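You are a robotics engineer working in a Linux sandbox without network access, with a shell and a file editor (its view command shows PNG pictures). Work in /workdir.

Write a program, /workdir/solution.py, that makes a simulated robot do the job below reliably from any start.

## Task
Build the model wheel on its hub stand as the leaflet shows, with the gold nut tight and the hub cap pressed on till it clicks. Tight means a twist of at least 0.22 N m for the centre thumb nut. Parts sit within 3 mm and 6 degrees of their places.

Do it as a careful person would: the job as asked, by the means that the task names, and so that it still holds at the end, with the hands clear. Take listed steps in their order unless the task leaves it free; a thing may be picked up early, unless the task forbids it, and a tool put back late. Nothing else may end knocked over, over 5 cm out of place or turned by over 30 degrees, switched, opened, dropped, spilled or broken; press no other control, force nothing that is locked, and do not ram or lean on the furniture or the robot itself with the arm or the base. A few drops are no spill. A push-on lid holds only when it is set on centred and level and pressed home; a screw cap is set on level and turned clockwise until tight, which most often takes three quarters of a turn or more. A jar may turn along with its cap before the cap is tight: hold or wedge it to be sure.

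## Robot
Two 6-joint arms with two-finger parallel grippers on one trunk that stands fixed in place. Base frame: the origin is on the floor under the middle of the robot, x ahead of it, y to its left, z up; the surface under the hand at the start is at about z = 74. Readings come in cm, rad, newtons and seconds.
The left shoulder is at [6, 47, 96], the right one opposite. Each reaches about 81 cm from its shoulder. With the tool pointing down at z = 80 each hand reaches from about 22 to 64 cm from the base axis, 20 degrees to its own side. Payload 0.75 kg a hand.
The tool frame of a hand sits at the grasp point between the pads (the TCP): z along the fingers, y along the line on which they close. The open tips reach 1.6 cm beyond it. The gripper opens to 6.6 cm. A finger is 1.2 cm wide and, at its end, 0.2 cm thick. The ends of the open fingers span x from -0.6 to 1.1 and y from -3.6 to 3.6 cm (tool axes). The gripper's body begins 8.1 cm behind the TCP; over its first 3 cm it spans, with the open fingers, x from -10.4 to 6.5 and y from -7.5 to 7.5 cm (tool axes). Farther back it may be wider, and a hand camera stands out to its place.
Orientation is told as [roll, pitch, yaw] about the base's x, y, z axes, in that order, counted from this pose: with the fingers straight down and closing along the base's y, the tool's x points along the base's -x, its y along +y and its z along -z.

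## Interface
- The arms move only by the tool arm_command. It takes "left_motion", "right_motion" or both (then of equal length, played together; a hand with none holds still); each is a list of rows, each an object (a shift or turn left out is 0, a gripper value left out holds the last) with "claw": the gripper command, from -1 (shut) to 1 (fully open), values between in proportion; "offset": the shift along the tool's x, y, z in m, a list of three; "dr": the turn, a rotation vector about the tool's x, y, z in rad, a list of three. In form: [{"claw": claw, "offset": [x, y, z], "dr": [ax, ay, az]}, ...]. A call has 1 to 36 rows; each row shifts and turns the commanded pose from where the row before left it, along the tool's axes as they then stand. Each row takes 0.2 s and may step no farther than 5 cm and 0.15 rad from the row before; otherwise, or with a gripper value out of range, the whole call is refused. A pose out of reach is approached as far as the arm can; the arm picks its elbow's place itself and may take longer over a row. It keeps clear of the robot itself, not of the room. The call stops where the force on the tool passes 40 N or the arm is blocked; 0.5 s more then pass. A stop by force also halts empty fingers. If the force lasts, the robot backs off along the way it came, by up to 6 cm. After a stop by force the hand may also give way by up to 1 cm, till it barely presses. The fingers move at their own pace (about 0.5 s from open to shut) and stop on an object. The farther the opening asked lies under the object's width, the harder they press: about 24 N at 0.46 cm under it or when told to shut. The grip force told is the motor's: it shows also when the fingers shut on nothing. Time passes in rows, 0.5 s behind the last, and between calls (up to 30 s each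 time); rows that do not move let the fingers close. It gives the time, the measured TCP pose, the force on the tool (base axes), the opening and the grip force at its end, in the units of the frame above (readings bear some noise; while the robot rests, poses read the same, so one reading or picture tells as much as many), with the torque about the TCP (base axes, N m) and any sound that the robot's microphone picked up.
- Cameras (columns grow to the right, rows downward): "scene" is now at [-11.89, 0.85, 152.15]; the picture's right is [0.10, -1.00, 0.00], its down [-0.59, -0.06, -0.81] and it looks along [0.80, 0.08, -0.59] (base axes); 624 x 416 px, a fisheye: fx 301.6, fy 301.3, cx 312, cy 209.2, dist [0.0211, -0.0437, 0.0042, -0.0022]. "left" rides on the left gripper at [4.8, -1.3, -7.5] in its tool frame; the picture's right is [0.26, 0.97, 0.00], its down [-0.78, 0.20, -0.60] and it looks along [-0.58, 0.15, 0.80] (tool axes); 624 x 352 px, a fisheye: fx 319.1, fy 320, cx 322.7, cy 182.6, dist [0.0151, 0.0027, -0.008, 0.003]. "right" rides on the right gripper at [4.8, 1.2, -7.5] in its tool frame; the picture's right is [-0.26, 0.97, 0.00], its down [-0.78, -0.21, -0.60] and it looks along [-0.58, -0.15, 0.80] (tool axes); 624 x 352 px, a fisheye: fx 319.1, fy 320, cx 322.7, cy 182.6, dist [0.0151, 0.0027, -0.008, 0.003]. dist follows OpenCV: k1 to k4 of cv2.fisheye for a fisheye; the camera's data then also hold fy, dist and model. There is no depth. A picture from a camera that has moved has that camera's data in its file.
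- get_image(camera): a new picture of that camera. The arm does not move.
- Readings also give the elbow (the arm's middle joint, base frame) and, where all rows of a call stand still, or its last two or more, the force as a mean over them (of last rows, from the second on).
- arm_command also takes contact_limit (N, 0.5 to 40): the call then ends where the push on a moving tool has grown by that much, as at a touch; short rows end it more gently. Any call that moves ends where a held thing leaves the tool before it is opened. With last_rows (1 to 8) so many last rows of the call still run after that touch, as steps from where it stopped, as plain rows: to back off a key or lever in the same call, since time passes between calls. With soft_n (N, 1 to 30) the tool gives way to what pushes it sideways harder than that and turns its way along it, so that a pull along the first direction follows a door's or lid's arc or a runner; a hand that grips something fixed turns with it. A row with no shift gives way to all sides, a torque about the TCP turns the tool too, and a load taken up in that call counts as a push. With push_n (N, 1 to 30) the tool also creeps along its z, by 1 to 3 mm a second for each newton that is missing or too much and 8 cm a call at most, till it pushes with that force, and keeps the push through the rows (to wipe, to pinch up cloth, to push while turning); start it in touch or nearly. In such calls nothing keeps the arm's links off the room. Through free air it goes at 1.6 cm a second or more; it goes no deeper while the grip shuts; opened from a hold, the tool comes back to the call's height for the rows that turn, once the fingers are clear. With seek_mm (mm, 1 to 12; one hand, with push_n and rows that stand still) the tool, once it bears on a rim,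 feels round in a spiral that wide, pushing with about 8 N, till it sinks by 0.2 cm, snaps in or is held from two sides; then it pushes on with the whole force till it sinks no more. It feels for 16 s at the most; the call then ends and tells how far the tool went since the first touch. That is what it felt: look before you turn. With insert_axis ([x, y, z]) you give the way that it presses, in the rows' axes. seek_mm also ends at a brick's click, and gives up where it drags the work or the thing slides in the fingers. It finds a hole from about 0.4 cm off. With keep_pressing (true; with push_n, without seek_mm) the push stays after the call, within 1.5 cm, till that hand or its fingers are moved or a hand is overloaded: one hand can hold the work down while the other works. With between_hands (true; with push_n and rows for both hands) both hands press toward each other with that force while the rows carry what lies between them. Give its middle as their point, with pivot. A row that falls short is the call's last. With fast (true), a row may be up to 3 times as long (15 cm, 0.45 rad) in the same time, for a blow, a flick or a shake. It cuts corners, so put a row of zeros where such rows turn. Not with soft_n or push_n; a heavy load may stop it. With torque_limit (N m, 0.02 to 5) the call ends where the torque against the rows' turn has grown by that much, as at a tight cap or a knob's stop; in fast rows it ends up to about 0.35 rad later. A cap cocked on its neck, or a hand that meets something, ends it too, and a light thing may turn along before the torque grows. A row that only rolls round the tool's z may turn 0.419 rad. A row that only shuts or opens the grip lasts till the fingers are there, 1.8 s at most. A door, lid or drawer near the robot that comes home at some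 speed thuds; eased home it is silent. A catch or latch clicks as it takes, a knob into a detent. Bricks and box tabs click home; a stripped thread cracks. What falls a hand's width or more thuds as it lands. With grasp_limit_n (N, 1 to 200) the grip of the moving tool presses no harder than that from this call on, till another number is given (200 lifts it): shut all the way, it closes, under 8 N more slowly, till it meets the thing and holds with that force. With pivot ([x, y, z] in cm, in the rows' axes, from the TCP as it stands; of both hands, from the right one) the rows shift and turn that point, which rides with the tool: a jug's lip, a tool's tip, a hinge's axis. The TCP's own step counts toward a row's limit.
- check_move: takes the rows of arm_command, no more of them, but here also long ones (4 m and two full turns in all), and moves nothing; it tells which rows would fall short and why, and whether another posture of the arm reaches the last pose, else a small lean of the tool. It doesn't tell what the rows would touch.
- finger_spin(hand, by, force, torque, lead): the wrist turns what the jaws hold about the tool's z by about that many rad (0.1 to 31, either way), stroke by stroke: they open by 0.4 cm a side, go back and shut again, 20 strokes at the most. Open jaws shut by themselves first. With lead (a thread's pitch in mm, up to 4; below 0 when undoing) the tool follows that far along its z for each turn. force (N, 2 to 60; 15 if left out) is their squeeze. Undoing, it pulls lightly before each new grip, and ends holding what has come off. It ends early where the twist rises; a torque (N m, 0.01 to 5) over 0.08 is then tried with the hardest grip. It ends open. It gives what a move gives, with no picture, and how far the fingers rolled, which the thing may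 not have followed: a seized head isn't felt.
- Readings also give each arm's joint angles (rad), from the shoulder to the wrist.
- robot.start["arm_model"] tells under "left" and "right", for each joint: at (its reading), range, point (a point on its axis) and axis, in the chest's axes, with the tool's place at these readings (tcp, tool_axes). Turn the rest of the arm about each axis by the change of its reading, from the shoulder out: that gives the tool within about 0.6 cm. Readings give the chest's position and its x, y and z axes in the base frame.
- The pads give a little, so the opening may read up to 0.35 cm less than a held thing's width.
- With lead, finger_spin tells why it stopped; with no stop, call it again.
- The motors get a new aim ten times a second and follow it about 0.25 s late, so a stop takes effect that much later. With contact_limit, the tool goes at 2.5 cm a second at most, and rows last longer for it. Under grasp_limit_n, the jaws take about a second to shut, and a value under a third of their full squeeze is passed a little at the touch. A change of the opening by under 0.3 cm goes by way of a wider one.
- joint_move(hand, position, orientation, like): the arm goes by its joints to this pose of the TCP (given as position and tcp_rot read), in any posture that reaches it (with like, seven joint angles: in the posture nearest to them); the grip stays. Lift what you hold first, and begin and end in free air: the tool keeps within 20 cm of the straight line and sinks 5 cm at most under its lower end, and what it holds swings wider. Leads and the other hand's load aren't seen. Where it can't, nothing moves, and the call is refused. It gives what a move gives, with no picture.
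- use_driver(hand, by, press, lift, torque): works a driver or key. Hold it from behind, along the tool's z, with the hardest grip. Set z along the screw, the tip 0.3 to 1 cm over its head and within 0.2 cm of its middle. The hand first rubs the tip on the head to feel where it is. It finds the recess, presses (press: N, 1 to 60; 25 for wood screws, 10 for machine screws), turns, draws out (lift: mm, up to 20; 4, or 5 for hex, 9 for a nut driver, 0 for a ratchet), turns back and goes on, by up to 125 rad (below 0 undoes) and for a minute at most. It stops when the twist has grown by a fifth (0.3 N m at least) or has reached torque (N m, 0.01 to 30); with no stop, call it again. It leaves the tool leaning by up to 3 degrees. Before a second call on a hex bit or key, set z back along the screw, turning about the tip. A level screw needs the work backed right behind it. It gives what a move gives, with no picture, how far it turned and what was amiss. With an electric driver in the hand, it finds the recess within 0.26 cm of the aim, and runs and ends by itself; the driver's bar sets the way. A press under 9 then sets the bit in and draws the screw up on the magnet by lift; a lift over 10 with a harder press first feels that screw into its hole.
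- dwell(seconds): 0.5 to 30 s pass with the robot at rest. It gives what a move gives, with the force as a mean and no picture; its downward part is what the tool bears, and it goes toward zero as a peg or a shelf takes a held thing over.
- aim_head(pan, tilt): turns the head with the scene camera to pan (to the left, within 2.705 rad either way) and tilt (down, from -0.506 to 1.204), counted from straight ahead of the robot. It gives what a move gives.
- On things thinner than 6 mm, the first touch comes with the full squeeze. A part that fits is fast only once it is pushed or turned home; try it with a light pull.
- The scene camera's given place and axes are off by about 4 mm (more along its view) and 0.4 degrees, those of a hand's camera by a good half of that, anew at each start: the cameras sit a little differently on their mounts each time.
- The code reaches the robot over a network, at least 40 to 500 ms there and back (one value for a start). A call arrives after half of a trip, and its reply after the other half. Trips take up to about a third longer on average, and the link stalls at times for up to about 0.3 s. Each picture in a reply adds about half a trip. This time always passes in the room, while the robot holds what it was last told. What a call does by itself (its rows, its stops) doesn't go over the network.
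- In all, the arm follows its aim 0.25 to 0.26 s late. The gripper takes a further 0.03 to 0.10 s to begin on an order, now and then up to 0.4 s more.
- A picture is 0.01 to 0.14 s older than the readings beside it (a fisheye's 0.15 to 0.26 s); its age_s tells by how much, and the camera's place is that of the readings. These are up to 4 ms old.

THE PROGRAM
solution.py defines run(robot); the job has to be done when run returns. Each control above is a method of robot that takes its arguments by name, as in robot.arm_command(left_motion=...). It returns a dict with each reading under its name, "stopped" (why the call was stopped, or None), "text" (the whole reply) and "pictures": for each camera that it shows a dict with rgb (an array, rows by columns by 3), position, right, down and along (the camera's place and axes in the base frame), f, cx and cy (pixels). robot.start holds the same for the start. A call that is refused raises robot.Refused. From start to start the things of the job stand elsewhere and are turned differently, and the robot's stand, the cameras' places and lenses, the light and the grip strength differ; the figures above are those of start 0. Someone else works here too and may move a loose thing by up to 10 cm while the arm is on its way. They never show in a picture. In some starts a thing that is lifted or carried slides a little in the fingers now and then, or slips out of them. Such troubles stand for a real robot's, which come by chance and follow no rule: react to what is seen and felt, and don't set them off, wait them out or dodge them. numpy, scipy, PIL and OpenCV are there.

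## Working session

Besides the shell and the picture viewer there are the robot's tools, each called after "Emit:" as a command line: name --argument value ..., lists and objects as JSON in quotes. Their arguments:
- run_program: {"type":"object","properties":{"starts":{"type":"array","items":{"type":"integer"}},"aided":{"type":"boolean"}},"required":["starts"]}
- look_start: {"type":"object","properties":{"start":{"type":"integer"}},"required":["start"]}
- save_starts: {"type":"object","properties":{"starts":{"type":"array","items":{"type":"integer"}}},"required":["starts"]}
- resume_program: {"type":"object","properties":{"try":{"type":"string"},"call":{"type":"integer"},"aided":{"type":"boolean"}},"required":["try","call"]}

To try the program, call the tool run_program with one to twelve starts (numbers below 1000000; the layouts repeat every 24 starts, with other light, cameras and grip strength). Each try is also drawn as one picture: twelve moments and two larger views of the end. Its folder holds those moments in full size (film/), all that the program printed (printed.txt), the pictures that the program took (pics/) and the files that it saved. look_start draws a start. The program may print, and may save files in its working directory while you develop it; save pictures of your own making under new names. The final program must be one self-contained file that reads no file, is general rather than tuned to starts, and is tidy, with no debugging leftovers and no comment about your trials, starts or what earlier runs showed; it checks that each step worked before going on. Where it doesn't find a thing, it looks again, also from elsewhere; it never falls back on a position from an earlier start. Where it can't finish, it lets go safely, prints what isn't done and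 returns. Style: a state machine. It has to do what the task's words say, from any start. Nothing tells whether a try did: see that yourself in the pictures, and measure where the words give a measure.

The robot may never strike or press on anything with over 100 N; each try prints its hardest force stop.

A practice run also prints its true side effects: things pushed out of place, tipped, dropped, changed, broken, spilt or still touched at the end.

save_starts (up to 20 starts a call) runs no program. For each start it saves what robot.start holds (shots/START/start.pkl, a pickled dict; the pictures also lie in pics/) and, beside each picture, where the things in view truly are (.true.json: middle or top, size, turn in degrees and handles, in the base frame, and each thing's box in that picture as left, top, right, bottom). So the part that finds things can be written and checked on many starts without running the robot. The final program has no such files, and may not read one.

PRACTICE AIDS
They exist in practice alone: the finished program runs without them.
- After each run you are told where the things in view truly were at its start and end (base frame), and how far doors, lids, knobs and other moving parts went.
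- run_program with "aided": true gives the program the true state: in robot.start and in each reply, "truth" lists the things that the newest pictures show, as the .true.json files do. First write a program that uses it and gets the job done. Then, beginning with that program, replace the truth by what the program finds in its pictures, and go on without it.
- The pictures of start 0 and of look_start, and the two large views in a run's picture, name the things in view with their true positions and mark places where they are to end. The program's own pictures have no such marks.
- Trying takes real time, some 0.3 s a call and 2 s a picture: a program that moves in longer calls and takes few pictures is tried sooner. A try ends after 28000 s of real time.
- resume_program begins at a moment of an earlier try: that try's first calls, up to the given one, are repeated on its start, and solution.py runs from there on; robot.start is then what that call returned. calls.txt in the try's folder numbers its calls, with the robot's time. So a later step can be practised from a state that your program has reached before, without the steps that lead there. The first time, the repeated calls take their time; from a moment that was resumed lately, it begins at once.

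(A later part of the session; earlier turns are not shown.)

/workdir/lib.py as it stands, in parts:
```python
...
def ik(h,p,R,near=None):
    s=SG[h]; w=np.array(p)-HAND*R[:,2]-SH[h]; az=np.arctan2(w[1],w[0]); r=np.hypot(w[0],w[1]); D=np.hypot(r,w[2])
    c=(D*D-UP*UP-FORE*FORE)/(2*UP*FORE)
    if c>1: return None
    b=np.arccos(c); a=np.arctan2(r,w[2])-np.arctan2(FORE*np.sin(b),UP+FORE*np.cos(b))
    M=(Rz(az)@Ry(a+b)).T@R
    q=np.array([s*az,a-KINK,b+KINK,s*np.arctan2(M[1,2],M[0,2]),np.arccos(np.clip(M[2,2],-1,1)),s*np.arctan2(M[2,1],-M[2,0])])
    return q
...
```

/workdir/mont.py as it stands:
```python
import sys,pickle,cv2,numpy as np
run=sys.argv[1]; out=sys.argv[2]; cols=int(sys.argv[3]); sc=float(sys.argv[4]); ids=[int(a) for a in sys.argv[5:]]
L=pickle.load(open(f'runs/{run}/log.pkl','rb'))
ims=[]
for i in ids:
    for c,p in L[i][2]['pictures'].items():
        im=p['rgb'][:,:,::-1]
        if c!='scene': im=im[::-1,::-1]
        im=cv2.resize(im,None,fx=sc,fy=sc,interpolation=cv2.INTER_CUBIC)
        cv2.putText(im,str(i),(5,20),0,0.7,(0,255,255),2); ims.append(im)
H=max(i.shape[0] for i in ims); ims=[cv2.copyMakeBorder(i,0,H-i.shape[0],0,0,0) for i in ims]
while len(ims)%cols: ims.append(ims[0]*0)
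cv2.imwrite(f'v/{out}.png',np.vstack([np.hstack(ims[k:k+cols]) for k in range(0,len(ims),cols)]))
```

```bash
cd /workdir/runs; ls; cut -c1-260 007_start7/printed.txt; for r in 008_start9 009_start11 010_start10; do cut -c1-110 $r/printed.txt | tr '\n' ' '; echo; done; ls -l --time-style=full-iso */log.pkl */solution.py
```

```text
003_start1
004_start8
005_start8
006_start8
007_start10
007_start11
007_start7
007_start9
pic 3 left
pic 5 left
pic 7 left
pic 9 left
pic 11 left
pic 13 left
 left [36. 12. 97.] err [-0.14 -0.06 -0.3 ] dq mrad [ 3  6  0 -2  3  2] F [1.0, -2.1, -0.4] [0.03, 0.03, -0.09] w 4.99 27.5
pic 15 left
 left [36. 12. 97.] err [-0.13 -0.06 -0.28] dq mrad [3 5 2 1 0 1] F [0.6, -0.3, -0.2] [0.1, 0.07, -0.11] w 3.31 28.9
pic 17 left
 left [36. 12. 97.] err [-0.13 -0.05 -0.25] dq mrad [1 5 0 2 4 0] F [-0.9, -0.6, -1.5] [0.03, -0.22, 0.11] w 1.7 30.4
pic 19 left
 left [36. 12. 97.] err [ 0.    0.05 -0.29] dq mrad [ 1  5  1 -8 -2  9] F [2.3, -1.9, -0.9] [-0.01, -0.22, 0.14] w 0.6 31.9
pic 21 left
 left [36. 12. 97.] err [-0.04  0.05 -0.28] dq mrad [  1   5   0 -12   2  13] F [0.4, -0.4, -2.3] [0.01, -0.19, 0.07] w 0.0 33.3
pic 23 left
 left [36. 12. 97.] err [-0.04 -0.   -0.21] dq mrad [ 1  4  0 -2  1  2] F [2.8, -2.9, -0.4] [0.11, 0.14, -0.14] w 6.58 35.0
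pic 25 left
 right [46.5  0.5 83. ] err [0.1  0.23 0.58] dq mrad [  3   0 -19  -6  15   0] F [1.8, 1.7, 2.7] [-0.07, 0.14, 0.04] w 6.6 41.5
pic 29 right
 right [46.5  0.5 83. ] err [ 0.27 -0.02  0.3 ] dq mrad [-3 -1 -6 -1  2 -1] F [-4.6, -6.6, 1.8] [0.19, -0.11, 0.01] w 1.1 43.4
pull right [46.88  0.18 83.  ] err [-0.11  0.3   0.31] dq mrad [ 6 -2 -6 -5  2  9] F [-5.8, -6.4, 0.1] [0.11, -0.28, -0.05] w 1.1 44.4
pull right [47.26 -0.15 83.  ] err [-0.49  0.63  0.31] dq mrad [13 -1 -7 -4  3 16] F [-4.7, -2.6, 1.1] [0.04, -0.29, -0.12] w 1.1 45.3
pull right [47.64 -0.47 83.  ] err [-0.86  0.95  0.31] dq mrad [21 -1 -9 -3  5 21] F [-3.3, 0.3, 3.2] [-0.17, -0.14, -0.17] w 1.1 46.3
pull right [48.02 -0.8  83.  ] err [-1.24  1.28  0.32] dq mrad [28 -1 -8  1  5 22] F [-7.7, -4.8, 1.7] [0.04, -0.26, -0.18] w 1.1 47.3
pull right [48.4  -1.12 83.  ] err [-1.62  1.6   0.32] dq mrad [36 -2 -6  2  4 24] F [-6.1, -1.5, 2.3] [-0.09, -0.19, -0.24] w 1.1 48.2
pull right [48.78 -1.45 83.  ] err [-1.99  1.94  0.32] dq mrad [44 -2 -5  3  4 24] F [-9.4, -3.8, 2.4] [-0.06, -0.24, -0.21] w 1.1 49.2
pic 37 right
[{'name': 'hub stand', 'centre': [46.4, 0.6, 79.4], 'size': [15.0, 15.0, 8.4], 'yaw': -90.0, 'tilt': 0, 'foot_top_z': [75.2, 83.6]}] [{'name': 'wheel board', 'centre': [48.5, 0.5, 74.6], 'size': [82.0, 31.0, 1.2], 'yaw': -90.0, 'tilt': 0, 'foot_top_z': [74.0, 



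-rw-r--r-- 1 agent agent     1965 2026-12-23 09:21:02.380808561 +0000 004_start8/solution.py
-rw-r--r-- 1 agent agent 20179754 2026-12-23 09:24:56.212658978 +0000 005_start8/log.pkl
-rw-r--r-- 1 agent agent     1799 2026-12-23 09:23:10.230705666 +0000 005_start8/solution.py
-rw-r--r-- 1 agent agent 27115792 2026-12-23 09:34:53.584684174 +0000 006_start8/log.pkl
-rw-r--r-- 1 agent agent     2180 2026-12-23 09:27:55.953189551 +0000 006_start8/solution.py
-rw-r--r-- 1 agent agent  6961331 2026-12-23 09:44:30.380922731 +0000 007_start10/log.pkl
-rw-r--r-- 1 agent agent     2997 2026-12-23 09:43:07.909091632 +0000 007_start10/solution.py
-rw-r--r-- 1 agent agent  6960257 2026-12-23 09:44:16.228707906 +0000 007_start11/log.pkl
-rw-r--r-- 1 agent agent     2997 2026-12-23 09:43:02.440089290 +0000 007_start11/solution.py
-rw-r--r-- 1 agent agent 11494447 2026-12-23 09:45:08.120710094 +0000 007_start7/log.pkl
-rw-r--r-- 1 agent agent     2997 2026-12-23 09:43:07.060345065 +0000 007_start7/solution.py
-rw-r--r-- 1 agent agent 11020759 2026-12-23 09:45:33.072711147 +0000 007_start9/log.pkl
-rw-r--r-- 1 agent agent     2997 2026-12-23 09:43:07.179876341 +0000 007_start9/solution.pycut: 008_start9/printed.txt: No such file or directory
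cut: 009_start11/printed.txt: No such file or directory
cut: 010_start10/printed.txt: No such file or directory
```

```bash
cd /workdir
python3 mont.py 007_start7 a 3 1.0 3 5 7 9 11 13 15 17 19 21 29 37; python3 - <<'EOF'
import pickle
L=pickle.load(open('runs/007_start9/log.pkl','rb'))
last=None
for i,(n,k,r) in enumerate(L):
    t=[t for t in r.get('truth',[]) if 'disc' in t['name']]
    if t and t[0]['centre']!=last: last=t[0]['centre']; print(i,n,last,t[0]['tilt'],L[i][2].get('left_position'),L[i][2].get('time_s'))
L=pickle.load(open('runs/007_start7/log.pkl','rb'))
for i,(n,k,r) in enumerate(L[26:]): print(i+26,[t['centre'] for t in r.get('truth',[]) if 'stand' in t['name']],r.get('right_position'),end=' | ')
EOF
```

```text
0 start [64.8, 11.7, 75.8] 13 [34.71, 5.78, 101.72] 0.0
12 arm_command [66.4, 19.5, 75.6] 10 [62.69, 12.56, 82.11] 18.5
13 get_image [66.7, 21.7, 75.6] 10 None None
26 [[46.5, 0.5, 79.4]] [33.01, -12.01, 92.07] | 27 [[46.5, 0.5, 79.4]] [46.22, 0.55, 93.03] | 28 [[46.5, 0.5, 79.4]] [46.6, 0.73, 83.58] | 29 [[46.5, 0.5, 79.4]] None | 30 [[46.4, 0.6, 79.4]] [46.77, 0.48, 83.3] | 31 [[46.4, 0.6, 79.4]] [46.77, 0.48, 83.31] | 32 [[46.4, 0.6, 79.4]] [46.77, 0.48, 83.31] | 33 [[46.4, 0.6, 79.4]] [46.78, 0.48, 83.31] | 34 [[46.4, 0.6, 79.4]] [46.78, 0.48, 83.32] | 35 [[46.4, 0.6, 79.4]] [46.78, 0.48, 83.32] | 36 [[46.4, 0.6, 79.4]] [46.79, 0.49, 83.32] | 37 [[46.4, 0.6, 79.4]] None | 38 [[46.4, 0.6, 79.4]] [46.78, 0.48, 83.29] | 39 [[46.4, 0.6, 79.4]] [46.75, 0.49, 83.29] | 40 [[46.4, 0.6, 79.4]] [46.42, 0.13, 88.94] | 
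```

View /workdir/v/a.png

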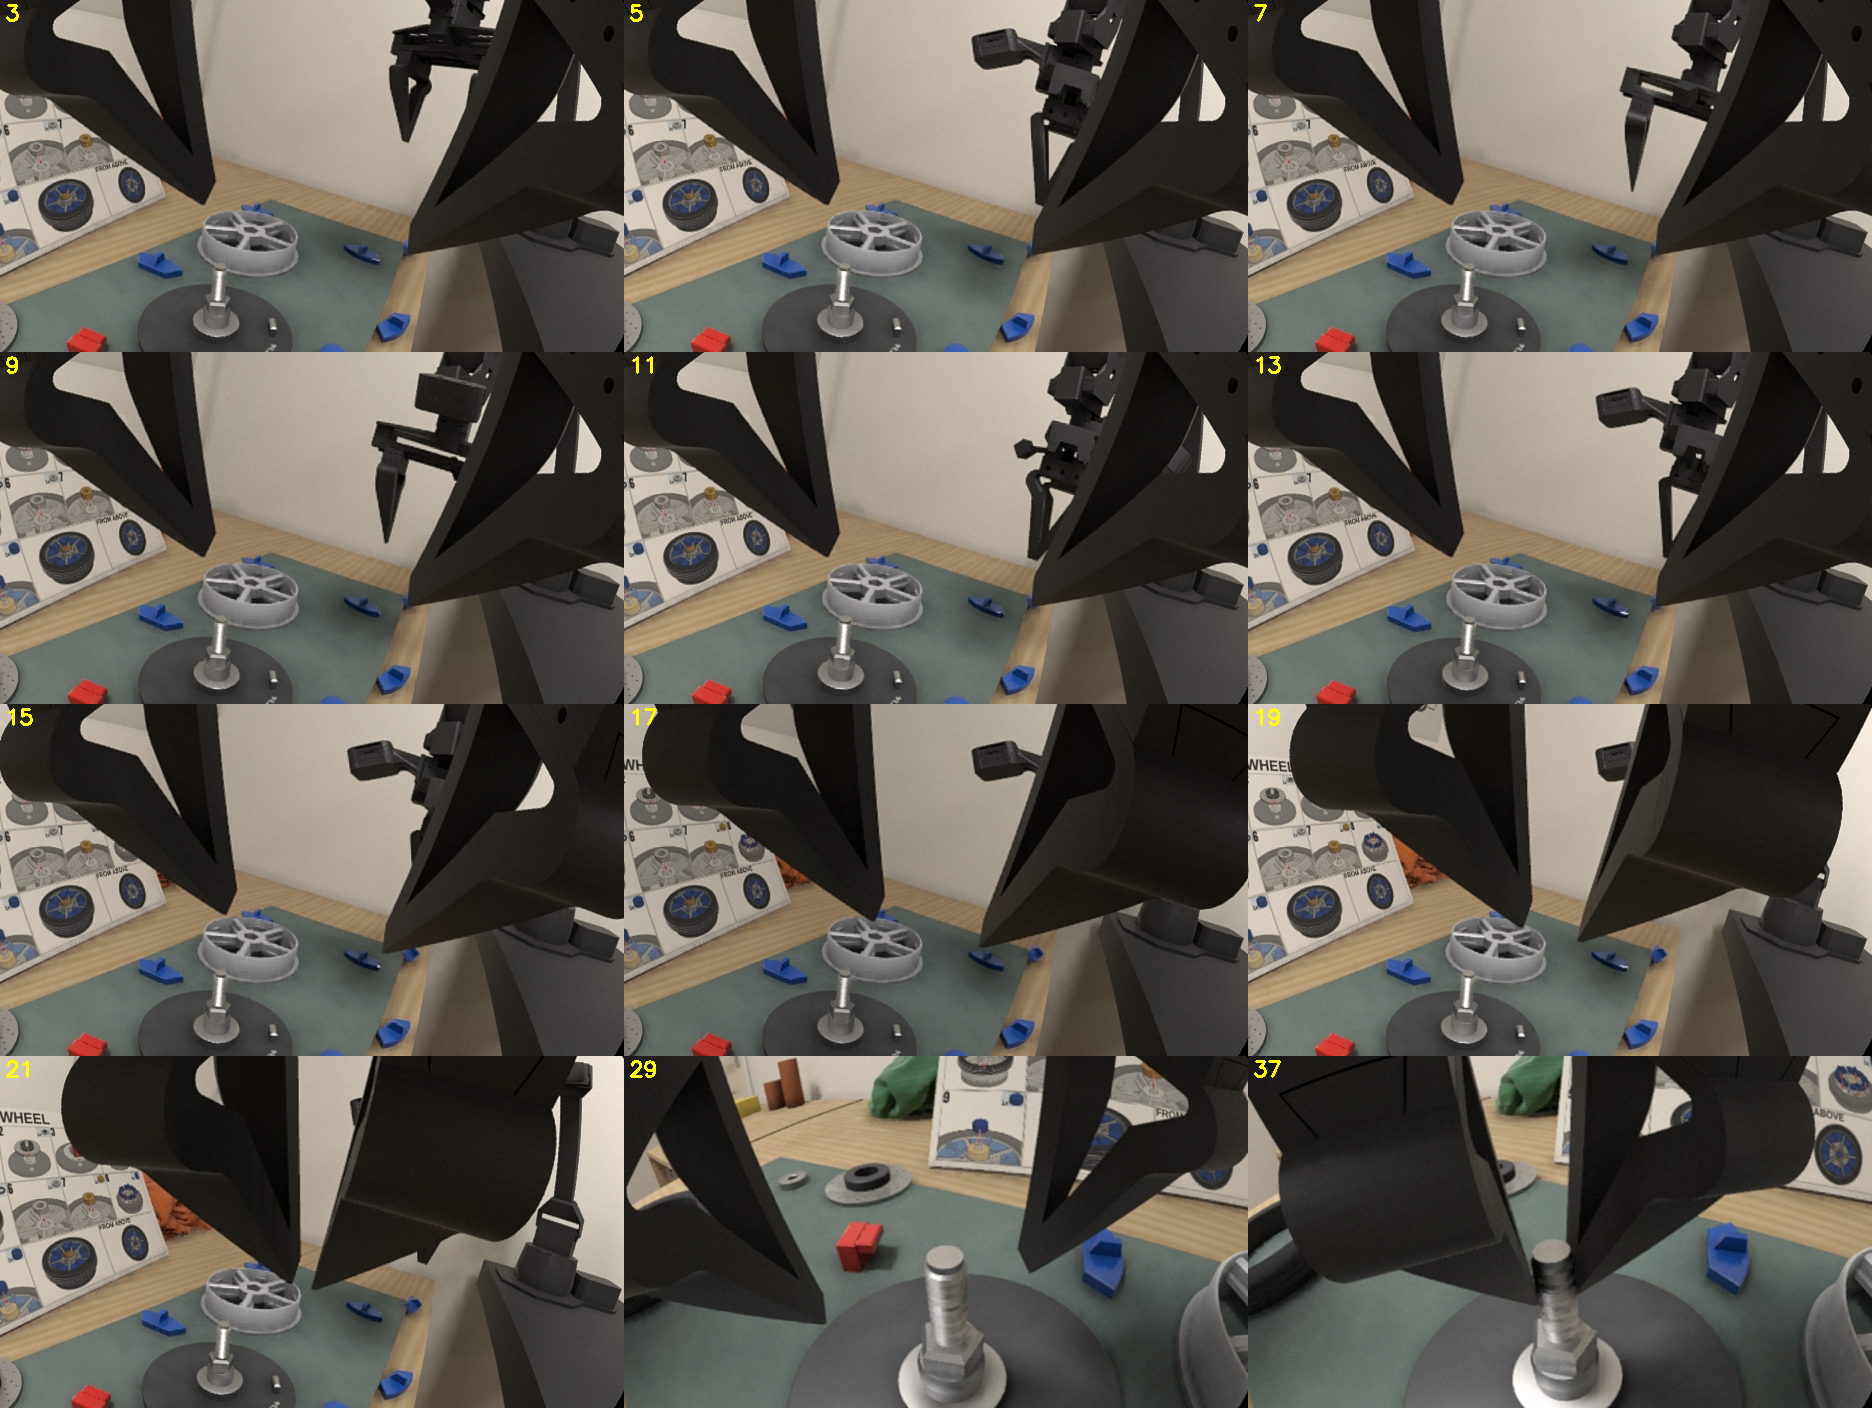

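```bash
cd /workdir && ls -la && cat lib.py
```

```text
total 532
drwxr-xr-x  8 agent agent   4096 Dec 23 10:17 .
drwxr-xr-x 22 root  root    4096 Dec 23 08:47 ..
drwxr-xr-x  2 agent agent   4096 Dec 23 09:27 __pycache__
-rw-r--r--  1 agent agent   9437 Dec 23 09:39 fit1.pkl
-rw-r--r--  1 agent agent   2049 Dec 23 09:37 geo.py
-rw-r--r--  1 agent agent   4734 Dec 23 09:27 lib.py
-rw-r--r--  1 agent agent 439525 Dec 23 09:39 mask.pkl
-rw-r--r--  1 agent agent    713 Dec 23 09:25 mont.py
drwxr-xr-x  2 agent agent   4096 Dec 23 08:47 pics
drwxr-xr-x 10 agent agent   4096 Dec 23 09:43 runs
drwxr-xr-x 26 agent agent   4096 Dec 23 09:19 shots
-rw-r--r--  1 agent agent   2997 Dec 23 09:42 solution.py
drwxr-xr-x  3 agent agent   4096 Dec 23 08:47 start0
-rw-r--r--  1 agent agent    196 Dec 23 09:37 t1.py
-rw-r--r--  1 agent agent   3529 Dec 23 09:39 t2.py
-rw-r--r--  1 agent agent    521 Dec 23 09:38 t3.py
-rw-r--r--  1 agent agent   1767 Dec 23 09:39 t4.py
-rw-r--r--  1 agent agent   1902 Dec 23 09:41 t5.py
drwxr-xr-x  2 agent agent   4096 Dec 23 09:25 v
-rw-r--r--  1 agent agent   9096 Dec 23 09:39 vis.py
import numpy as np, os, sys, pickle, cv2
from scipy.spatial.transform import Rotation as Ro
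R0=np.diag([-1.,1,-1])
def rot(rpy): return Ro.from_euler('xyz',rpy).as_matrix()@R0
def rv(v): return Ro.from_rotvec(v).as_matrix()
def Rz(a): return rv([0,0,a])
def Ry(a): return rv([0,a,0])
def Rx(a): return rv([a,0,0])
def lg(R): return Ro.from_matrix(R).as_rotvec()
SH={'left':np.array([6,47,96.]),'right':np.array([6,-47,96.])}
def azim(h,p): return np.arctan2(p[1]-SH[h][1],p[0]-SH[h][0])
def tool(az,tilt,spin=0): return Rz(az)@Ry(-tilt)@Rz(spin)@R0
def wdist(h,p,R): return np.linalg.norm(np.array(p)-19.97*R[:,2]-SH[h])
class Dev:
    def __init__(s,robot):
        s.rb=robot; s.r=robot.start; s.log=[]; s.truth=robot.start.get('truth',[])
        s.keep('start',{},robot.start)
    def keep(s,name,kw,r):
        s.log.append((name,kw,r))
    def call(s,name,**kw):
        r=getattr(s.rb,name)(**kw); s.keep(name,kw,r)
        if 'left_position' in r: s.r=r
        if 'truth' in r: s.truth=r['truth']
        return r
    def save(s): pickle.dump(s.log,open('log.pkl','wb'))
    def pose(s,h): return np.array(s.r[h+'_position']),rot(s.r[h+'_tcp_rot'])
    def rows(s,p0,Ra,p,Rb,claw=None,step=3,astep=0.12,hold=0):
        v=lg(Ra.T@Rb); p=np.array(p,float)
        n=int(max(1,np.ceil(np.linalg.norm(p-p0)/step),np.ceil(np.linalg.norm(v)/astep)))
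        rows=[];R=Ra
        for i in range(n):
            rows.append({'offset':list(R.T@(p-p0)/n/100),'dr':list(v/n)})
            if claw is not None: rows[-1]['claw']=claw
            R=R@rv(v/n)
        return rows+[{}]*hold
    def go(s,h,p,R,claw=None,step=3,hold=0,quiet=False,**kw):
        p0,Ra=s.pose(h)
        rows=s.rows(p0,Ra,p,R,claw,step,hold=hold)
        for i in range(0,len(rows),36):
            r=s.call('arm_command',**{h+'_motion':rows[i:i+36]},**kw)
        p1,R1=s.pose(h)
        if not quiet: print('go',h,np.round(p,2),'err',np.round(p1-p,2),np.round(np.degrees(lg(R1@R.T)),1),'F',r[h+'_force'],'w',r[h+'_width'],r['stopped'],r['time_s'],'wd %.1f'%wdist(h,p,R))
        return r
    def pic(s,c):
        r=s.call('get_image',camera=c); print('pic',len(s.log)-1,c); return r['pictures'][c]
    def things(s,name): return [t for t in s.truth if name in t['name']]

UP,FORE,HAND,KINK=30.59,30.0,19.97,0.1962
SG={'left':-1,'right':1}
def fk(h,q):
    s=SG[h]; A=Rz(s*q[0]); 
    el=SH[h]+A@Ry(q[1]+KINK)@[0,0,UP]; B=A@Ry(q[1]+q[2]); w=el+B@[0,0,FORE]
    R=B@Rz(s*q[3])@Ry(q[4])@Rz(s*q[5]); return w+HAND*R[:,2],R
def ik(h,p,R,near=None):
    s=SG[h]; w=np.array(p)-HAND*R[:,2]-SH[h]; az=np.arctan2(w[1],w[0]); r=np.hypot(w[0],w[1]); D=np.hypot(r,w[2])
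    c=(D*D-UP*UP-FORE*FORE)/(2*UP*FORE)
    if c>1: return None
    b=np.arccos(c); a=np.arctan2(r,w[2])-np.arctan2(FORE*np.sin(b),UP+FORE*np.cos(b))
    M=(Rz(az)@Ry(a+b)).T@R
    q=np.array([s*az,a-KINK,b+KINK,s*np.arctan2(M[1,2],M[0,2]),np.arccos(np.clip(M[2,2],-1,1)),s*np.arctan2(M[2,1],-M[2,0])])
    return q
def jq(r,h): q=r[h+'_joint angles']; return np.array(q[:2]+q[3:])
class Arm:
    """keeps the commanded pose"""
    def __init__(s,d,h): s.d=d; s.h=h; s.p,s.R=d.pose(h)
    def send(s,poses,claw=None,hold=0,**kw):
        rows=[]
        for p,R in poses:
            rows.append({'offset':list(s.R.T@(p-s.p)/100),'dr':list(lg(s.R.T@R))}); s.p,s.R=np.array(p,float),R
        rows+=[{} for _ in range(hold)]
        if claw is not None: rows[0]['claw']=claw
        for i in range(0,len(rows),36):
            r=s.d.call('arm_command',**{s.h+'_motion':rows[i:i+36]},**kw)
            s.d.log[-1][1]['cmd']=(s.h,s.p,s.R)
            if 'reach' in r['text'] or r['stopped']: print('!!',r['stopped'],[l for l in r['text'].split('\n') if 'reach' in l])
        return r
    def jmove(s,p,R,claw=None,hold=1,**kw):
        a=ik(s.h,s.p,s.R); b=ik(s.h,p,R)
        assert b is not None,('reach',p)
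        n=1
        while True:
            P=[fk(s.h,a+(b-a)*i/n) for i in range(n+1)]
            if all(np.linalg.norm(x[0]-y[0])<4.5 and np.linalg.norm(lg(x[1].T@y[1]))<0.14 for x,y in zip(P,P[1:])): break
            n+=1
        return s.send(P[1:],claw,hold,**kw)
    def line(s,p,R=None,step=3,claw=None,hold=1,**kw):
        R=s.R if R is None else R; p=np.array(p,float); v=lg(s.R.T@R)
        n=int(max(1,np.ceil(np.linalg.norm(p-s.p)/step),np.ceil(np.linalg.norm(v)/0.12)))
        return s.send([(s.p+(p-s.p)*i/n,s.R@rv(v*i/n)) for i in range(1,n+1)],claw,hold,**kw)
    def show(s,tag=''):
        p,R=s.d.pose(s.h); qc=ik(s.h,s.p,s.R); q=ik(s.h,p,R)
        print(tag,s.h,np.round(s.p,2),'err',np.round(p-s.p,2),'dq mrad',np.round(1000*(q-qc)).astype(int) if q is not None else None,'F',s.d.r[s.h+'_force'],s.d.r[s.h+'_wrist_torque'],'w',s.d.r[s.h+'_width'],s.d.r['time_s'])
```

```bash
cd /workdir && cat vis.py && cat geo.py && cat t5.py && cat mont.py
```

```text
import numpy as np, cv2, pickle
from lib import rv,Rz,Ry,Rx,lg
def T4(R=np.eye(3),p=(0,0,0)):
    T=np.eye(4); T[:3,:3]=R; T[:3,3]=p; return T
def inv(T): return T4(T[:3,:3].T,-T[:3,:3].T@T[:3,3])
def app(T,P): return np.asarray(P)@T[:3,:3].T+T[:3,3]
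def unit(v): return v/np.maximum(np.linalg.norm(v,axis=-1,keepdims=True),1e-12)
class View:
    def __init__(s,pic):
        s.rgb=pic['rgb']; s.H,s.W=s.rgb.shape[:2]
        R=np.array([pic['right'],pic['down'],pic['along']]).T; U,_,V=np.linalg.svd(R)
        s.read=T4(U@V,pic['position']); s.T=s.read.copy()
        s.f=np.array([pic['f'],pic['fy']]); s.c=np.array([pic['cx'],pic['cy']]); s.k=np.array(pic['dist'])
        s.img=cv2.GaussianBlur(s.rgb.astype(np.float32),(0,0),0.8)
        s.lg=np.sqrt(s.img+8)*2
    def proj(s,P):
        r=np.maximum(np.hypot(P[...,0],P[...,1]),1e-9); th=np.arctan2(r,P[...,2]); t2=np.minimum(th,1.35)**2; k=s.k
        d=th*(1+t2*(k[0]+t2*(k[1]+t2*(k[2]+t2*k[3]))))
        return P[...,:2]*(d/r)[...,None]*s.f+s.c
    def pix(s,P): return s.proj(app(inv(s.T),P))
    def ray(s,uv):
        x=(np.asarray(uv,float)-s.c)/s.f; d=np.maximum(np.linalg.norm(x,axis=-1),1e-9); th=d.copy(); k=s.k
        for _ in range(8):
            t2=np.minimum(th,1.35)**2; th=d/(1+t2*(k[0]+t2*(k[1]+t2*(k[2]+t2*k[3]))))
        return np.concatenate([x*(np.sin(th)/d)[...,None],np.cos(th)[...,None]],-1)
def ngon(r,n,a0=0):
    a=a0+np.arange(n)*2*np.pi/n; return r*np.c_[np.cos(a),np.sin(a)]
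class Mesh:
    def __init__(s): s.tri=[]; s.E=[]
    def loft(s,rings,closed=False,step=0.3,skip=(),solid=True):
        """rings: (n,3) arrays, anticlockwise from above, going up the outside"""
        V=np.array(rings,float); m,n=V.shape[:2]
        A=V if closed else V[:-1]; B=np.roll(V,-1,0) if closed else V[1:]
        A1,B1=np.roll(A,-1,1),np.roll(B,-1,1)
        N=unit(np.cross(B1-A,B-A1))
        if solid: s.tri+=[np.stack([A,A1,B1],2).reshape(-1,3,3),np.stack([A,B1,B],2).reshape(-1,3,3)]
        if closed: below,above=np.roll(N,1,0),N
        else:
            caps=[]
            for ring,sg in ((V[0],-1),(V[-1],1)):
                c=ring.mean(0); nn=sg*unit(np.cross(ring-c,np.roll(ring,-1,0)-c).sum(0)); caps.append(np.tile(nn,(1,n,1)))
                if solid: s.tri.append(np.stack([ring,np.roll(ring,-1,0),np.tile(c,(n,1))],1))
            below,above=np.concatenate([caps[0],N]),np.concatenate([N,caps[1]])
        keep=[i for i in range(m) if i not in skip]
        s.edges(V[keep],np.roll(V,-1,1)[keep],below[keep],above[keep],step)
        s.edges(A,B,np.roll(N,1,1),N,step)
        return s
    def edges(s,A,B,N1,N2,step):
        A,B,N1,N2=[x.reshape(-1,3) for x in (A,B,N1,N2)]
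        L=np.linalg.norm(B-A,axis=1); cnt=np.maximum(1,np.round(L/step)).astype(int) if not hasattr(s,'fix') else np.full(len(L),s.fix)
        i=np.repeat(np.arange(len(L)),cnt); t=(np.arange(len(i))-np.repeat(np.cumsum(cnt)-cnt,cnt)+.5)/cnt[i]
        s.E.append(np.stack([A[i]+(B-A)[i]*t[:,None],unit(B-A)[i],N1[i],N2[i]],1))
    def lathe(s,prof,n=48,closed=False,**k):
        g=ngon(1/np.cos(np.pi/n),n)
        return s.loft([np.c_[g*r,np.full(n,z)] for r,z in prof],closed,**k)
    def prism(s,poly,z0,z1,T=np.eye(4),top=None,**k):
        top=poly if top is None else top
        return s.loft([app(T,np.c_[p,np.full(len(p),z)]) for p,z in ((poly,z0),(top,z1))],**k)
    def done(s):
        s.tri=np.concatenate(s.tri); E=np.concatenate(s.E); s.P,s.D,s.N1,s.N2=[E[:,i] for i in range(4)]
        s.crease=(s.N1*s.N2).sum(1)<0.8; s.rad=np.linalg.norm(s.tri.reshape(-1,3),axis=1).max(); return s
    def facing(s,C):
        v=C-s.P; f1=(v*s.N1).sum(1)>0; f2=(v*s.N2).sum(1)>0
        return np.nonzero((f1!=f2)|(s.crease&f1&f2))[0]
    def hides(s,C,P,gap=0.15):
        d=P-C; L=np.linalg.norm(d,axis=1); d=d/L[:,None]; out=np.zeros(len(P),bool)
        near=np.nonzero(np.linalg.norm(np.cross(d,C),axis=1)<s.rad)[0]
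        if not len(near): return out
        a,b,c=(s.tri-C).transpose(1,0,2); n=np.cross(b-a,c-a); k=(n*a).sum(1); sg=np.sign(k)[:,None]
        d=d[near].astype(np.float32); f=lambda x:d@(x*sg).T.astype(np.float32)
        hit=(f(np.cross(a,b))>0)&(f(np.cross(b,c))>0)&(f(np.cross(c,a))>0)&(np.abs(k)<f(n)*(L[near]-gap)[:,None])
        out[near]=hit.any(1); return out
def box(x0,x1,y0,y1): return np.array([[x0,y0],[x1,y0],[x1,y1],[x0,y1]],float)
def visible(v,bodies,k,mask=None,cell=3):
    m,T=bodies[k]; C=v.T[:3,3]; i=m.facing(app(inv(T),C)); P=app(T,m.P[i]); uv=v.pix(P)
    ok=(uv[:,0]>3)&(uv[:,1]>3)&(uv[:,0]<v.W-4)&(uv[:,1]<v.H-4)
    if mask is not None: ok[ok]=~mask[uv[ok,1].round().astype(int),uv[ok,0].round().astype(int)]
    i,P,uv=i[ok],P[ok],uv[ok]
    for m2,T2 in bodies.values():
        I=inv(T2); ok=~m2.hides(app(I,C),app(I,P)); i,P,uv=i[ok],P[ok],uv[ok]
    _,u=np.unique((uv//cell)@[1,1000],return_index=True)
    i,P,uv=i[u],P[u],uv[u]
    t=unit(v.pix(P+0.01*m.D[i]@T[:3,:3].T)-uv)
    return i,uv,np.c_[-t[:,1],t[:,0]]
def search(v,uv,n,rng):
    s=np.arange(-rng-1,rng+1.01,0.5); t=np.c_[n[:,1],-n[:,0]]
    prof=0
    for o in (-1.5,0,1.5):
        X=(uv[:,None]+n[:,None]*s[None,:,None]+o*t[:,None]).astype(np.float32)
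        prof=prof+cv2.remap(v.lg,X[...,0],X[...,1],cv2.INTER_LINEAR,borderMode=cv2.BORDER_REPLICATE)/3
    g=np.linalg.norm(prof[:,2:]-prof[:,:-2],axis=2); s=s[1:-1]
    pk=np.zeros_like(g); pk[:,1:-1]=np.where((g[:,1:-1]>=g[:,2:])&(g[:,1:-1]>g[:,:-2]),g[:,1:-1],0)
    sc=np.where(pk>0.35,np.sqrt(pk),0)*np.exp(-0.5*(s/(0.6*rng))**2); j=np.clip(sc.argmax(1),1,len(s)-2); r=np.arange(len(j))
    a,b,c=g[r,j-1],g[r,j],g[r,j+1]; off=s[j]+0.5*np.clip(0.5*(a-c)/np.minimum(a-2*b+c,-1e-6),-1,1)
    return off,np.where(sc[r,j]>0,np.minimum(b/1.5,1),0)
def draw(v,bodies,sc=2,mask=None,flip=True,crop=None):
    im=cv2.resize(v.rgb[:,:,::-1],None,fx=sc,fy=sc,interpolation=cv2.INTER_CUBIC)
    for k in bodies:
        _,uv,_=visible(v,bodies,k,mask,cell=2)
        for p in (uv+.5)*sc-.5: cv2.circle(im,(int(p[0]*16),int(p[1]*16)),12,(0,255,255),-1,shift=4)
    if crop is not None:
        x,y,w,h=crop; im=cv2.getRectSubPix(im,(w*sc,h*sc),(x*sc,y*sc))
    return im[::-1,::-1].copy() if flip else im
def sheet(ims,cols,name):
    ims=list(ims)
    while len(ims)%cols: ims.append(ims[0]*0)
    cv2.imwrite(f'/workdir/v/{name}.png',np.vstack([np.hstack(ims[k:k+cols]) for k in range(0,len(ims),cols)]))
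from scipy.ndimage import gaussian_filter1d, maximum_filter1d
def profiles(v,uv,n,rng,kc=5.):
    s=np.arange(-rng-3,rng+3.01,0.5); t=np.c_[n[:,1],-n[:,0]]; prof=0
    for o in (-1.5,0,1.5):
        X=(uv[:,None]+n[:,None]*s[None,:,None]+o*t[:,None]).astype(np.float32)
        prof=prof+cv2.remap(v.img,X[...,0],X[...,1],cv2.INTER_LINEAR,borderMode=cv2.BORDER_REPLICATE)/3
    g=prof[:,2:]-prof[:,:-2]; m=gaussian_filter1d(prof,5,axis=1,mode='nearest')[:,1:-1]+6; a=np.linalg.norm(m,axis=2)
    gl=(g*m).sum(2)/a; gc2=np.maximum((g*g).sum(2)-gl*gl,0)
    e=np.sqrt(gl*gl+kc*kc*gc2)/(a+60)
    return s[5:-5],e[:,4:-4]
def peaks(s,e,mid,sig):
    pk=np.zeros_like(e); pk[:,1:-1]=np.where((e[:,1:-1]>=e[:,2:])&(e[:,1:-1]>e[:,:-2])&(e[:,1:-1]>0.02),e[:,1:-1],0)
    sc=np.minimum(pk,0.15)*np.exp(-0.5*((s-np.reshape(mid,(-1,1)))/sig)**2); j=np.clip(sc.argmax(1),1,len(s)-2); r=np.arange(len(j))
    a,b,c=e[r,j-1],e[r,j],e[r,j+1]; off=s[j]+0.5*np.clip(0.5*(a-c)/np.minimum(a-2*b+c,-1e-9),-1,1)
    return off,np.where(sc[r,j]>0,np.minimum(b/0.08,1),0)
def search(v,uv,n,rng):
    s,e=profiles(v,uv,n,rng); return peaks(s,e,0,0.6*rng)
def scatter(s,e,J,cov,rs=np.random.RandomState(0)):
    pk=np.where(e>=maximum_filter1d(e,5,axis=1),np.minimum(e/0.1,1),0)*(e>0.025); r=np.arange(len(e))[:,None]
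    Lc=np.linalg.cholesky(cov); JL=J@Lc; d=len(cov); X=rs.randn(2500,d)*1.1; X[0]=0
    for sig in (3,2.2,1.6,1.2,0.9):
        S=np.minimum(gaussian_filter1d(pk,2*sig,axis=1)*2*sig*2.5,1); S=np.c_[np.zeros(len(S)),S-S.mean(1,keepdims=True)*0.7,np.zeros(len(S))]
        k=np.clip(((JL@X.T-s[0])*2+1.5).astype(int),0,len(s)+1); sc=S[r,k].sum(0)-1.0*(X*X).sum(1)
        top=X[np.argsort(-sc)[:40]]; C=np.linalg.cholesky(np.linalg.inv(JL.T@JL/len(J)*d/sig**2+np.eye(d)*2))
        X=np.r_[top,top[rs.randint(40,size=1200)]+rs.randn(1200,d)@C.T]
    return Lc@top[0]
def twist(x,c): return T4(rv(x[:3]),c+x[3:]-rv(x[:3])@c)
def jac(v,P,uv,n,c):
    G=np.stack([((v.pix(P+1e-3*np.eye(3)[j])-uv)*n).sum(1)/1e-3 for j in range(3)],1)
    return np.c_[np.cross(P-c,G),G]
def fitcam(v,B,mask,c,sd,rngs=(24,4,3,2,2)):
    for rng in rngs:
        Js=[];E=[]
        for k in B:
            i,uv,n=visible(v,B,k,mask)
            if len(i)<4: continue
            s,e=profiles(v,uv,n,rng); E.append(e); Js.append(-jac(v,app(B[k][1],B[k][0].P[i]),uv,n,c))
        J=np.concatenate(Js); e=np.concatenate(E)
        if rng>6: x=scatter(s,e,J,np.diag(np.square(sd)))
        else:
            x=np.zeros(6)
            for _ in range(3):
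                off,w=peaks(s,e,J@x,0.6*rng); w=w/(1+((off-J@x)/(0.3*rng))**2)
                x=np.linalg.solve(J.T@(J*w[:,None])+np.diag(1/np.square(sd)),J.T@(w*off))
        v.T=twist(x,c)@v.T
    return w.mean()
from vis import *
G=dict(sb=1.0,fr=2.0,fz=2.2,ar=1.2,az=3.8,pr=1.2,pz=5.0,pa=0.0,tr=0.6,tz=8.4,tabr=5.3,taba=-0.7,tabw=0.7,tabt=0.2,tabz=1.9,
 dz=0.4,dhr=2.25,dhole=1.22,dtop=1.6,
 tin=7.2,rb=7.1,rbi=6.9,rh=2.0,rp=1.2,rs=0.35,rsz=3.6,rhz=3.6,rtop=3.6,rfz=0.3,rpa=0.0,shole=0.65,sr=1.8,sz=0.9,nr=1.78,nz=1.3,nhole=0.6,cr=1.25,cz=1.3,mx=15.5,my=41.)
def M():
    m=Mesh(); m.fix=2; return m
def build(G):
    g=type('g',(),G); B={}
    m=M().lathe([(7.5,0),(7.5,g.sb)],64).lathe([(g.fr,g.sb),(g.fr,g.fz)],32,skip=[0]).lathe([(g.ar,g.fz),(g.ar,g.az)],24,skip=[1])
    m.fix=4; m.prism(ngon(g.pr,5,g.pa),g.az,g.pz,skip=[0]).lathe([(g.tr,g.pz),(g.tr,g.tz)],16,skip=[0])
    m.prism(box(g.tabr-g.tabt,g.tabr+g.tabt,-g.tabw,g.tabw),g.sb,g.tabz,T4(Rz(g.taba)))
    B['hub stand']=m.done()
    B['brake disc']=M().lathe([(g.dhole,0),(4.6,0),(4.6,g.dz),(g.dhr,g.dz),(g.dhr,g.dtop),(g.dhole,g.dtop)],48,True).done()
    B['model tyre']=M().lathe([(g.tin,0),(8.7,0),(9.2,0.8),(9.2,2.6),(8.7,3.4),(g.tin,3.4)],64,True).done()
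    m=M().lathe([(g.rbi,0),(7.6,0),(7.6,g.rfz),(g.rb,g.rfz),(g.rb,g.rtop),(g.rbi,g.rtop)],64,True)
    m.lathe([(g.rh,2.2),(g.rh,g.rhz)],32,skip=[0]); m.fix=12
    for k in range(5): m.prism(box(g.rh,g.rbi,-g.rs,g.rs),2.6,g.rsz,T4(Rz(g.rpa+k*2*np.pi/5)),skip=[0])
    p=np.c_[ngon(g.rp,5,g.rpa+np.pi),np.full(5,g.rhz+0.001)]; up=np.tile([0,0,1.],(5,1)); m.fix=5; m.edges(p,np.roll(p,1,0),up,-up,0.3)
    B['wheel rim']=m.done()
    B['spacer collar']=M().lathe([(g.shole,0),(g.sr,0),(g.sr,g.sz),(g.shole,g.sz)],24,True).done()
    B['centre thumb nut']=M().lathe([(g.nhole,0),(g.nr-.03,0),(g.nr-.03,g.nz),(g.nhole,g.nz)],24,True).done()
    B['hub cap']=M().lathe([(g.cr,0),(g.cr,g.cz),(0.7,1.5),(0.05,1.58)],24).done()
    m=M(); m.fix=100; B['wheel board']=m.prism(box(-g.my,g.my,-g.mx,g.mx),0,1.2,skip=[0]).done()
    return B
def place(B,truth):
    out={}
    for t in truth:
        if t['name'] in B and t['tilt']==0: out[t['name']]=(B[t['name']],T4(Rz(np.radians(t['yaw'])),t['centre'][:2]+[t['foot_top_z'][0]]))
    return out
from geo import *
L={6:pickle.load(open('runs/006_start8/log.pkl','rb')),5:pickle.load(open('runs/005_start8/log.pkl','rb'))}
G,Bp,F=pickle.load(open('fit1.pkl','rb'))
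def gv(run,i):
    h,pic=list(L[run][i][2]['pictures'].items())[0]; v=View(pic)
    for f in F:
        if f[:2]==(run,i): v.T=f[3]
    return v
def rect(v,P,size,px=400,up=(0,0,1),gain=1.):
    """virtual pinhole aimed at P"""
    C=v.T[:3,3]; z=unit(P-C); x=unit(np.cross(z,up)); y=np.cross(z,x); D=np.linalg.norm(P-C)
    g=(np.arange(px)-px/2+.5)/px*size; Q=P+g[None,:,None]*x+g[:,None,None]*y
    uv=v.pix(Q).astype(np.float32); im=cv2.remap(v.rgb[:,:,::-1].copy(),uv[...,0],uv[...,1],cv2.INTER_CUBIC)
    im=(255*(im/255.)**(1/gain)).astype(np.uint8)
    return im,lambda X:(np.c_[(X-C)@x,(X-C)@y]/((X-C)@z)[:,None]*D/size+.5)*px
def plane(v,T,z,size,px=500,gain=1.,grid=1):
    g=(np.arange(px)-px/2+.5)/px*size; Q=app(T,np.stack(np.broadcast_arrays(g[None,:],-g[:,None],z),-1))
    uv=v.pix(Q).astype(np.float32); im=cv2.remap(v.rgb[:,:,::-1].copy(),uv[...,0],uv[...,1],cv2.INTER_CUBIC)
    im=(255*(im/255.)**(1/gain)).astype(np.uint8)
    for a in np.arange(-10,11,grid):
        for b in np.arange(-10,11,grid): cv2.circle(im,(int((a/size+.5)*px),int((b/size+.5)*px)),3 if a==0 and b==0 else 1,(0,255,255),-1)
    return im
if __name__=='__main__':
    P=np.array([54.3,-7.2,76.4]); ims=[rect(gv(*k),P,5,330,gain=1.4)[0] for k in [(6,108),(6,110),(6,112),(6,114),(6,117),(5,31),(5,67),(5,17),(6,95),(6,84)]]
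    P=np.array([32.6,-32.4,76.0]); ims+=[rect(gv(5,46),P,9,330,gain=1.5)[0],rect(gv(5,48),P,9,330,gain=1.5)[0]]
    P=np.array([40,-24.2,76.0]); ims+=[rect(gv(5,k),P,9,330,gain=1.5)[0] for k in (39,41,34)]
    P=np.array([55.3,-35,76.0]); ims+=[rect(gv(6,k),P,9,330,gain=1.5)[0] for k in (93,97,99)]
    P=np.array([42.3,-36.1,76.0]); ims+=[rect(gv(6,k),P,9,330,gain=1.5)[0] for k in (97,120)]
    sheet(ims,5,'a')
import sys,pickle,cv2,numpy as np
run=sys.argv[1]; out=sys.argv[2]; cols=int(sys.argv[3]); sc=float(sys.argv[4]); ids=[int(a) for a in sys.argv[5:]]
L=pickle.load(open(f'runs/{run}/log.pkl','rb'))
ims=[]
for i in ids:
    for c,p in L[i][2]['pictures'].items():
        im=p['rgb'][:,:,::-1]
        if c!='scene': im=im[::-1,::-1]
        im=cv2.resize(im,None,fx=sc,fy=sc,interpolation=cv2.INTER_CUBIC)
        cv2.putText(im,str(i),(5,20),0,0.7,(0,255,255),2); ims.append(im)
H=max(i.shape[0] for i in ims); ims=[cv2.copyMakeBorder(i,0,H-i.shape[0],0,0,0) for i in ims]
while len(ims)%cols: ims.append(ims[0]*0)
cv2.imwrite(f'v/{out}.png',np.vstack([np.hstack(ims[k:k+cols]) for k in range(0,len(ims),cols)]))
```

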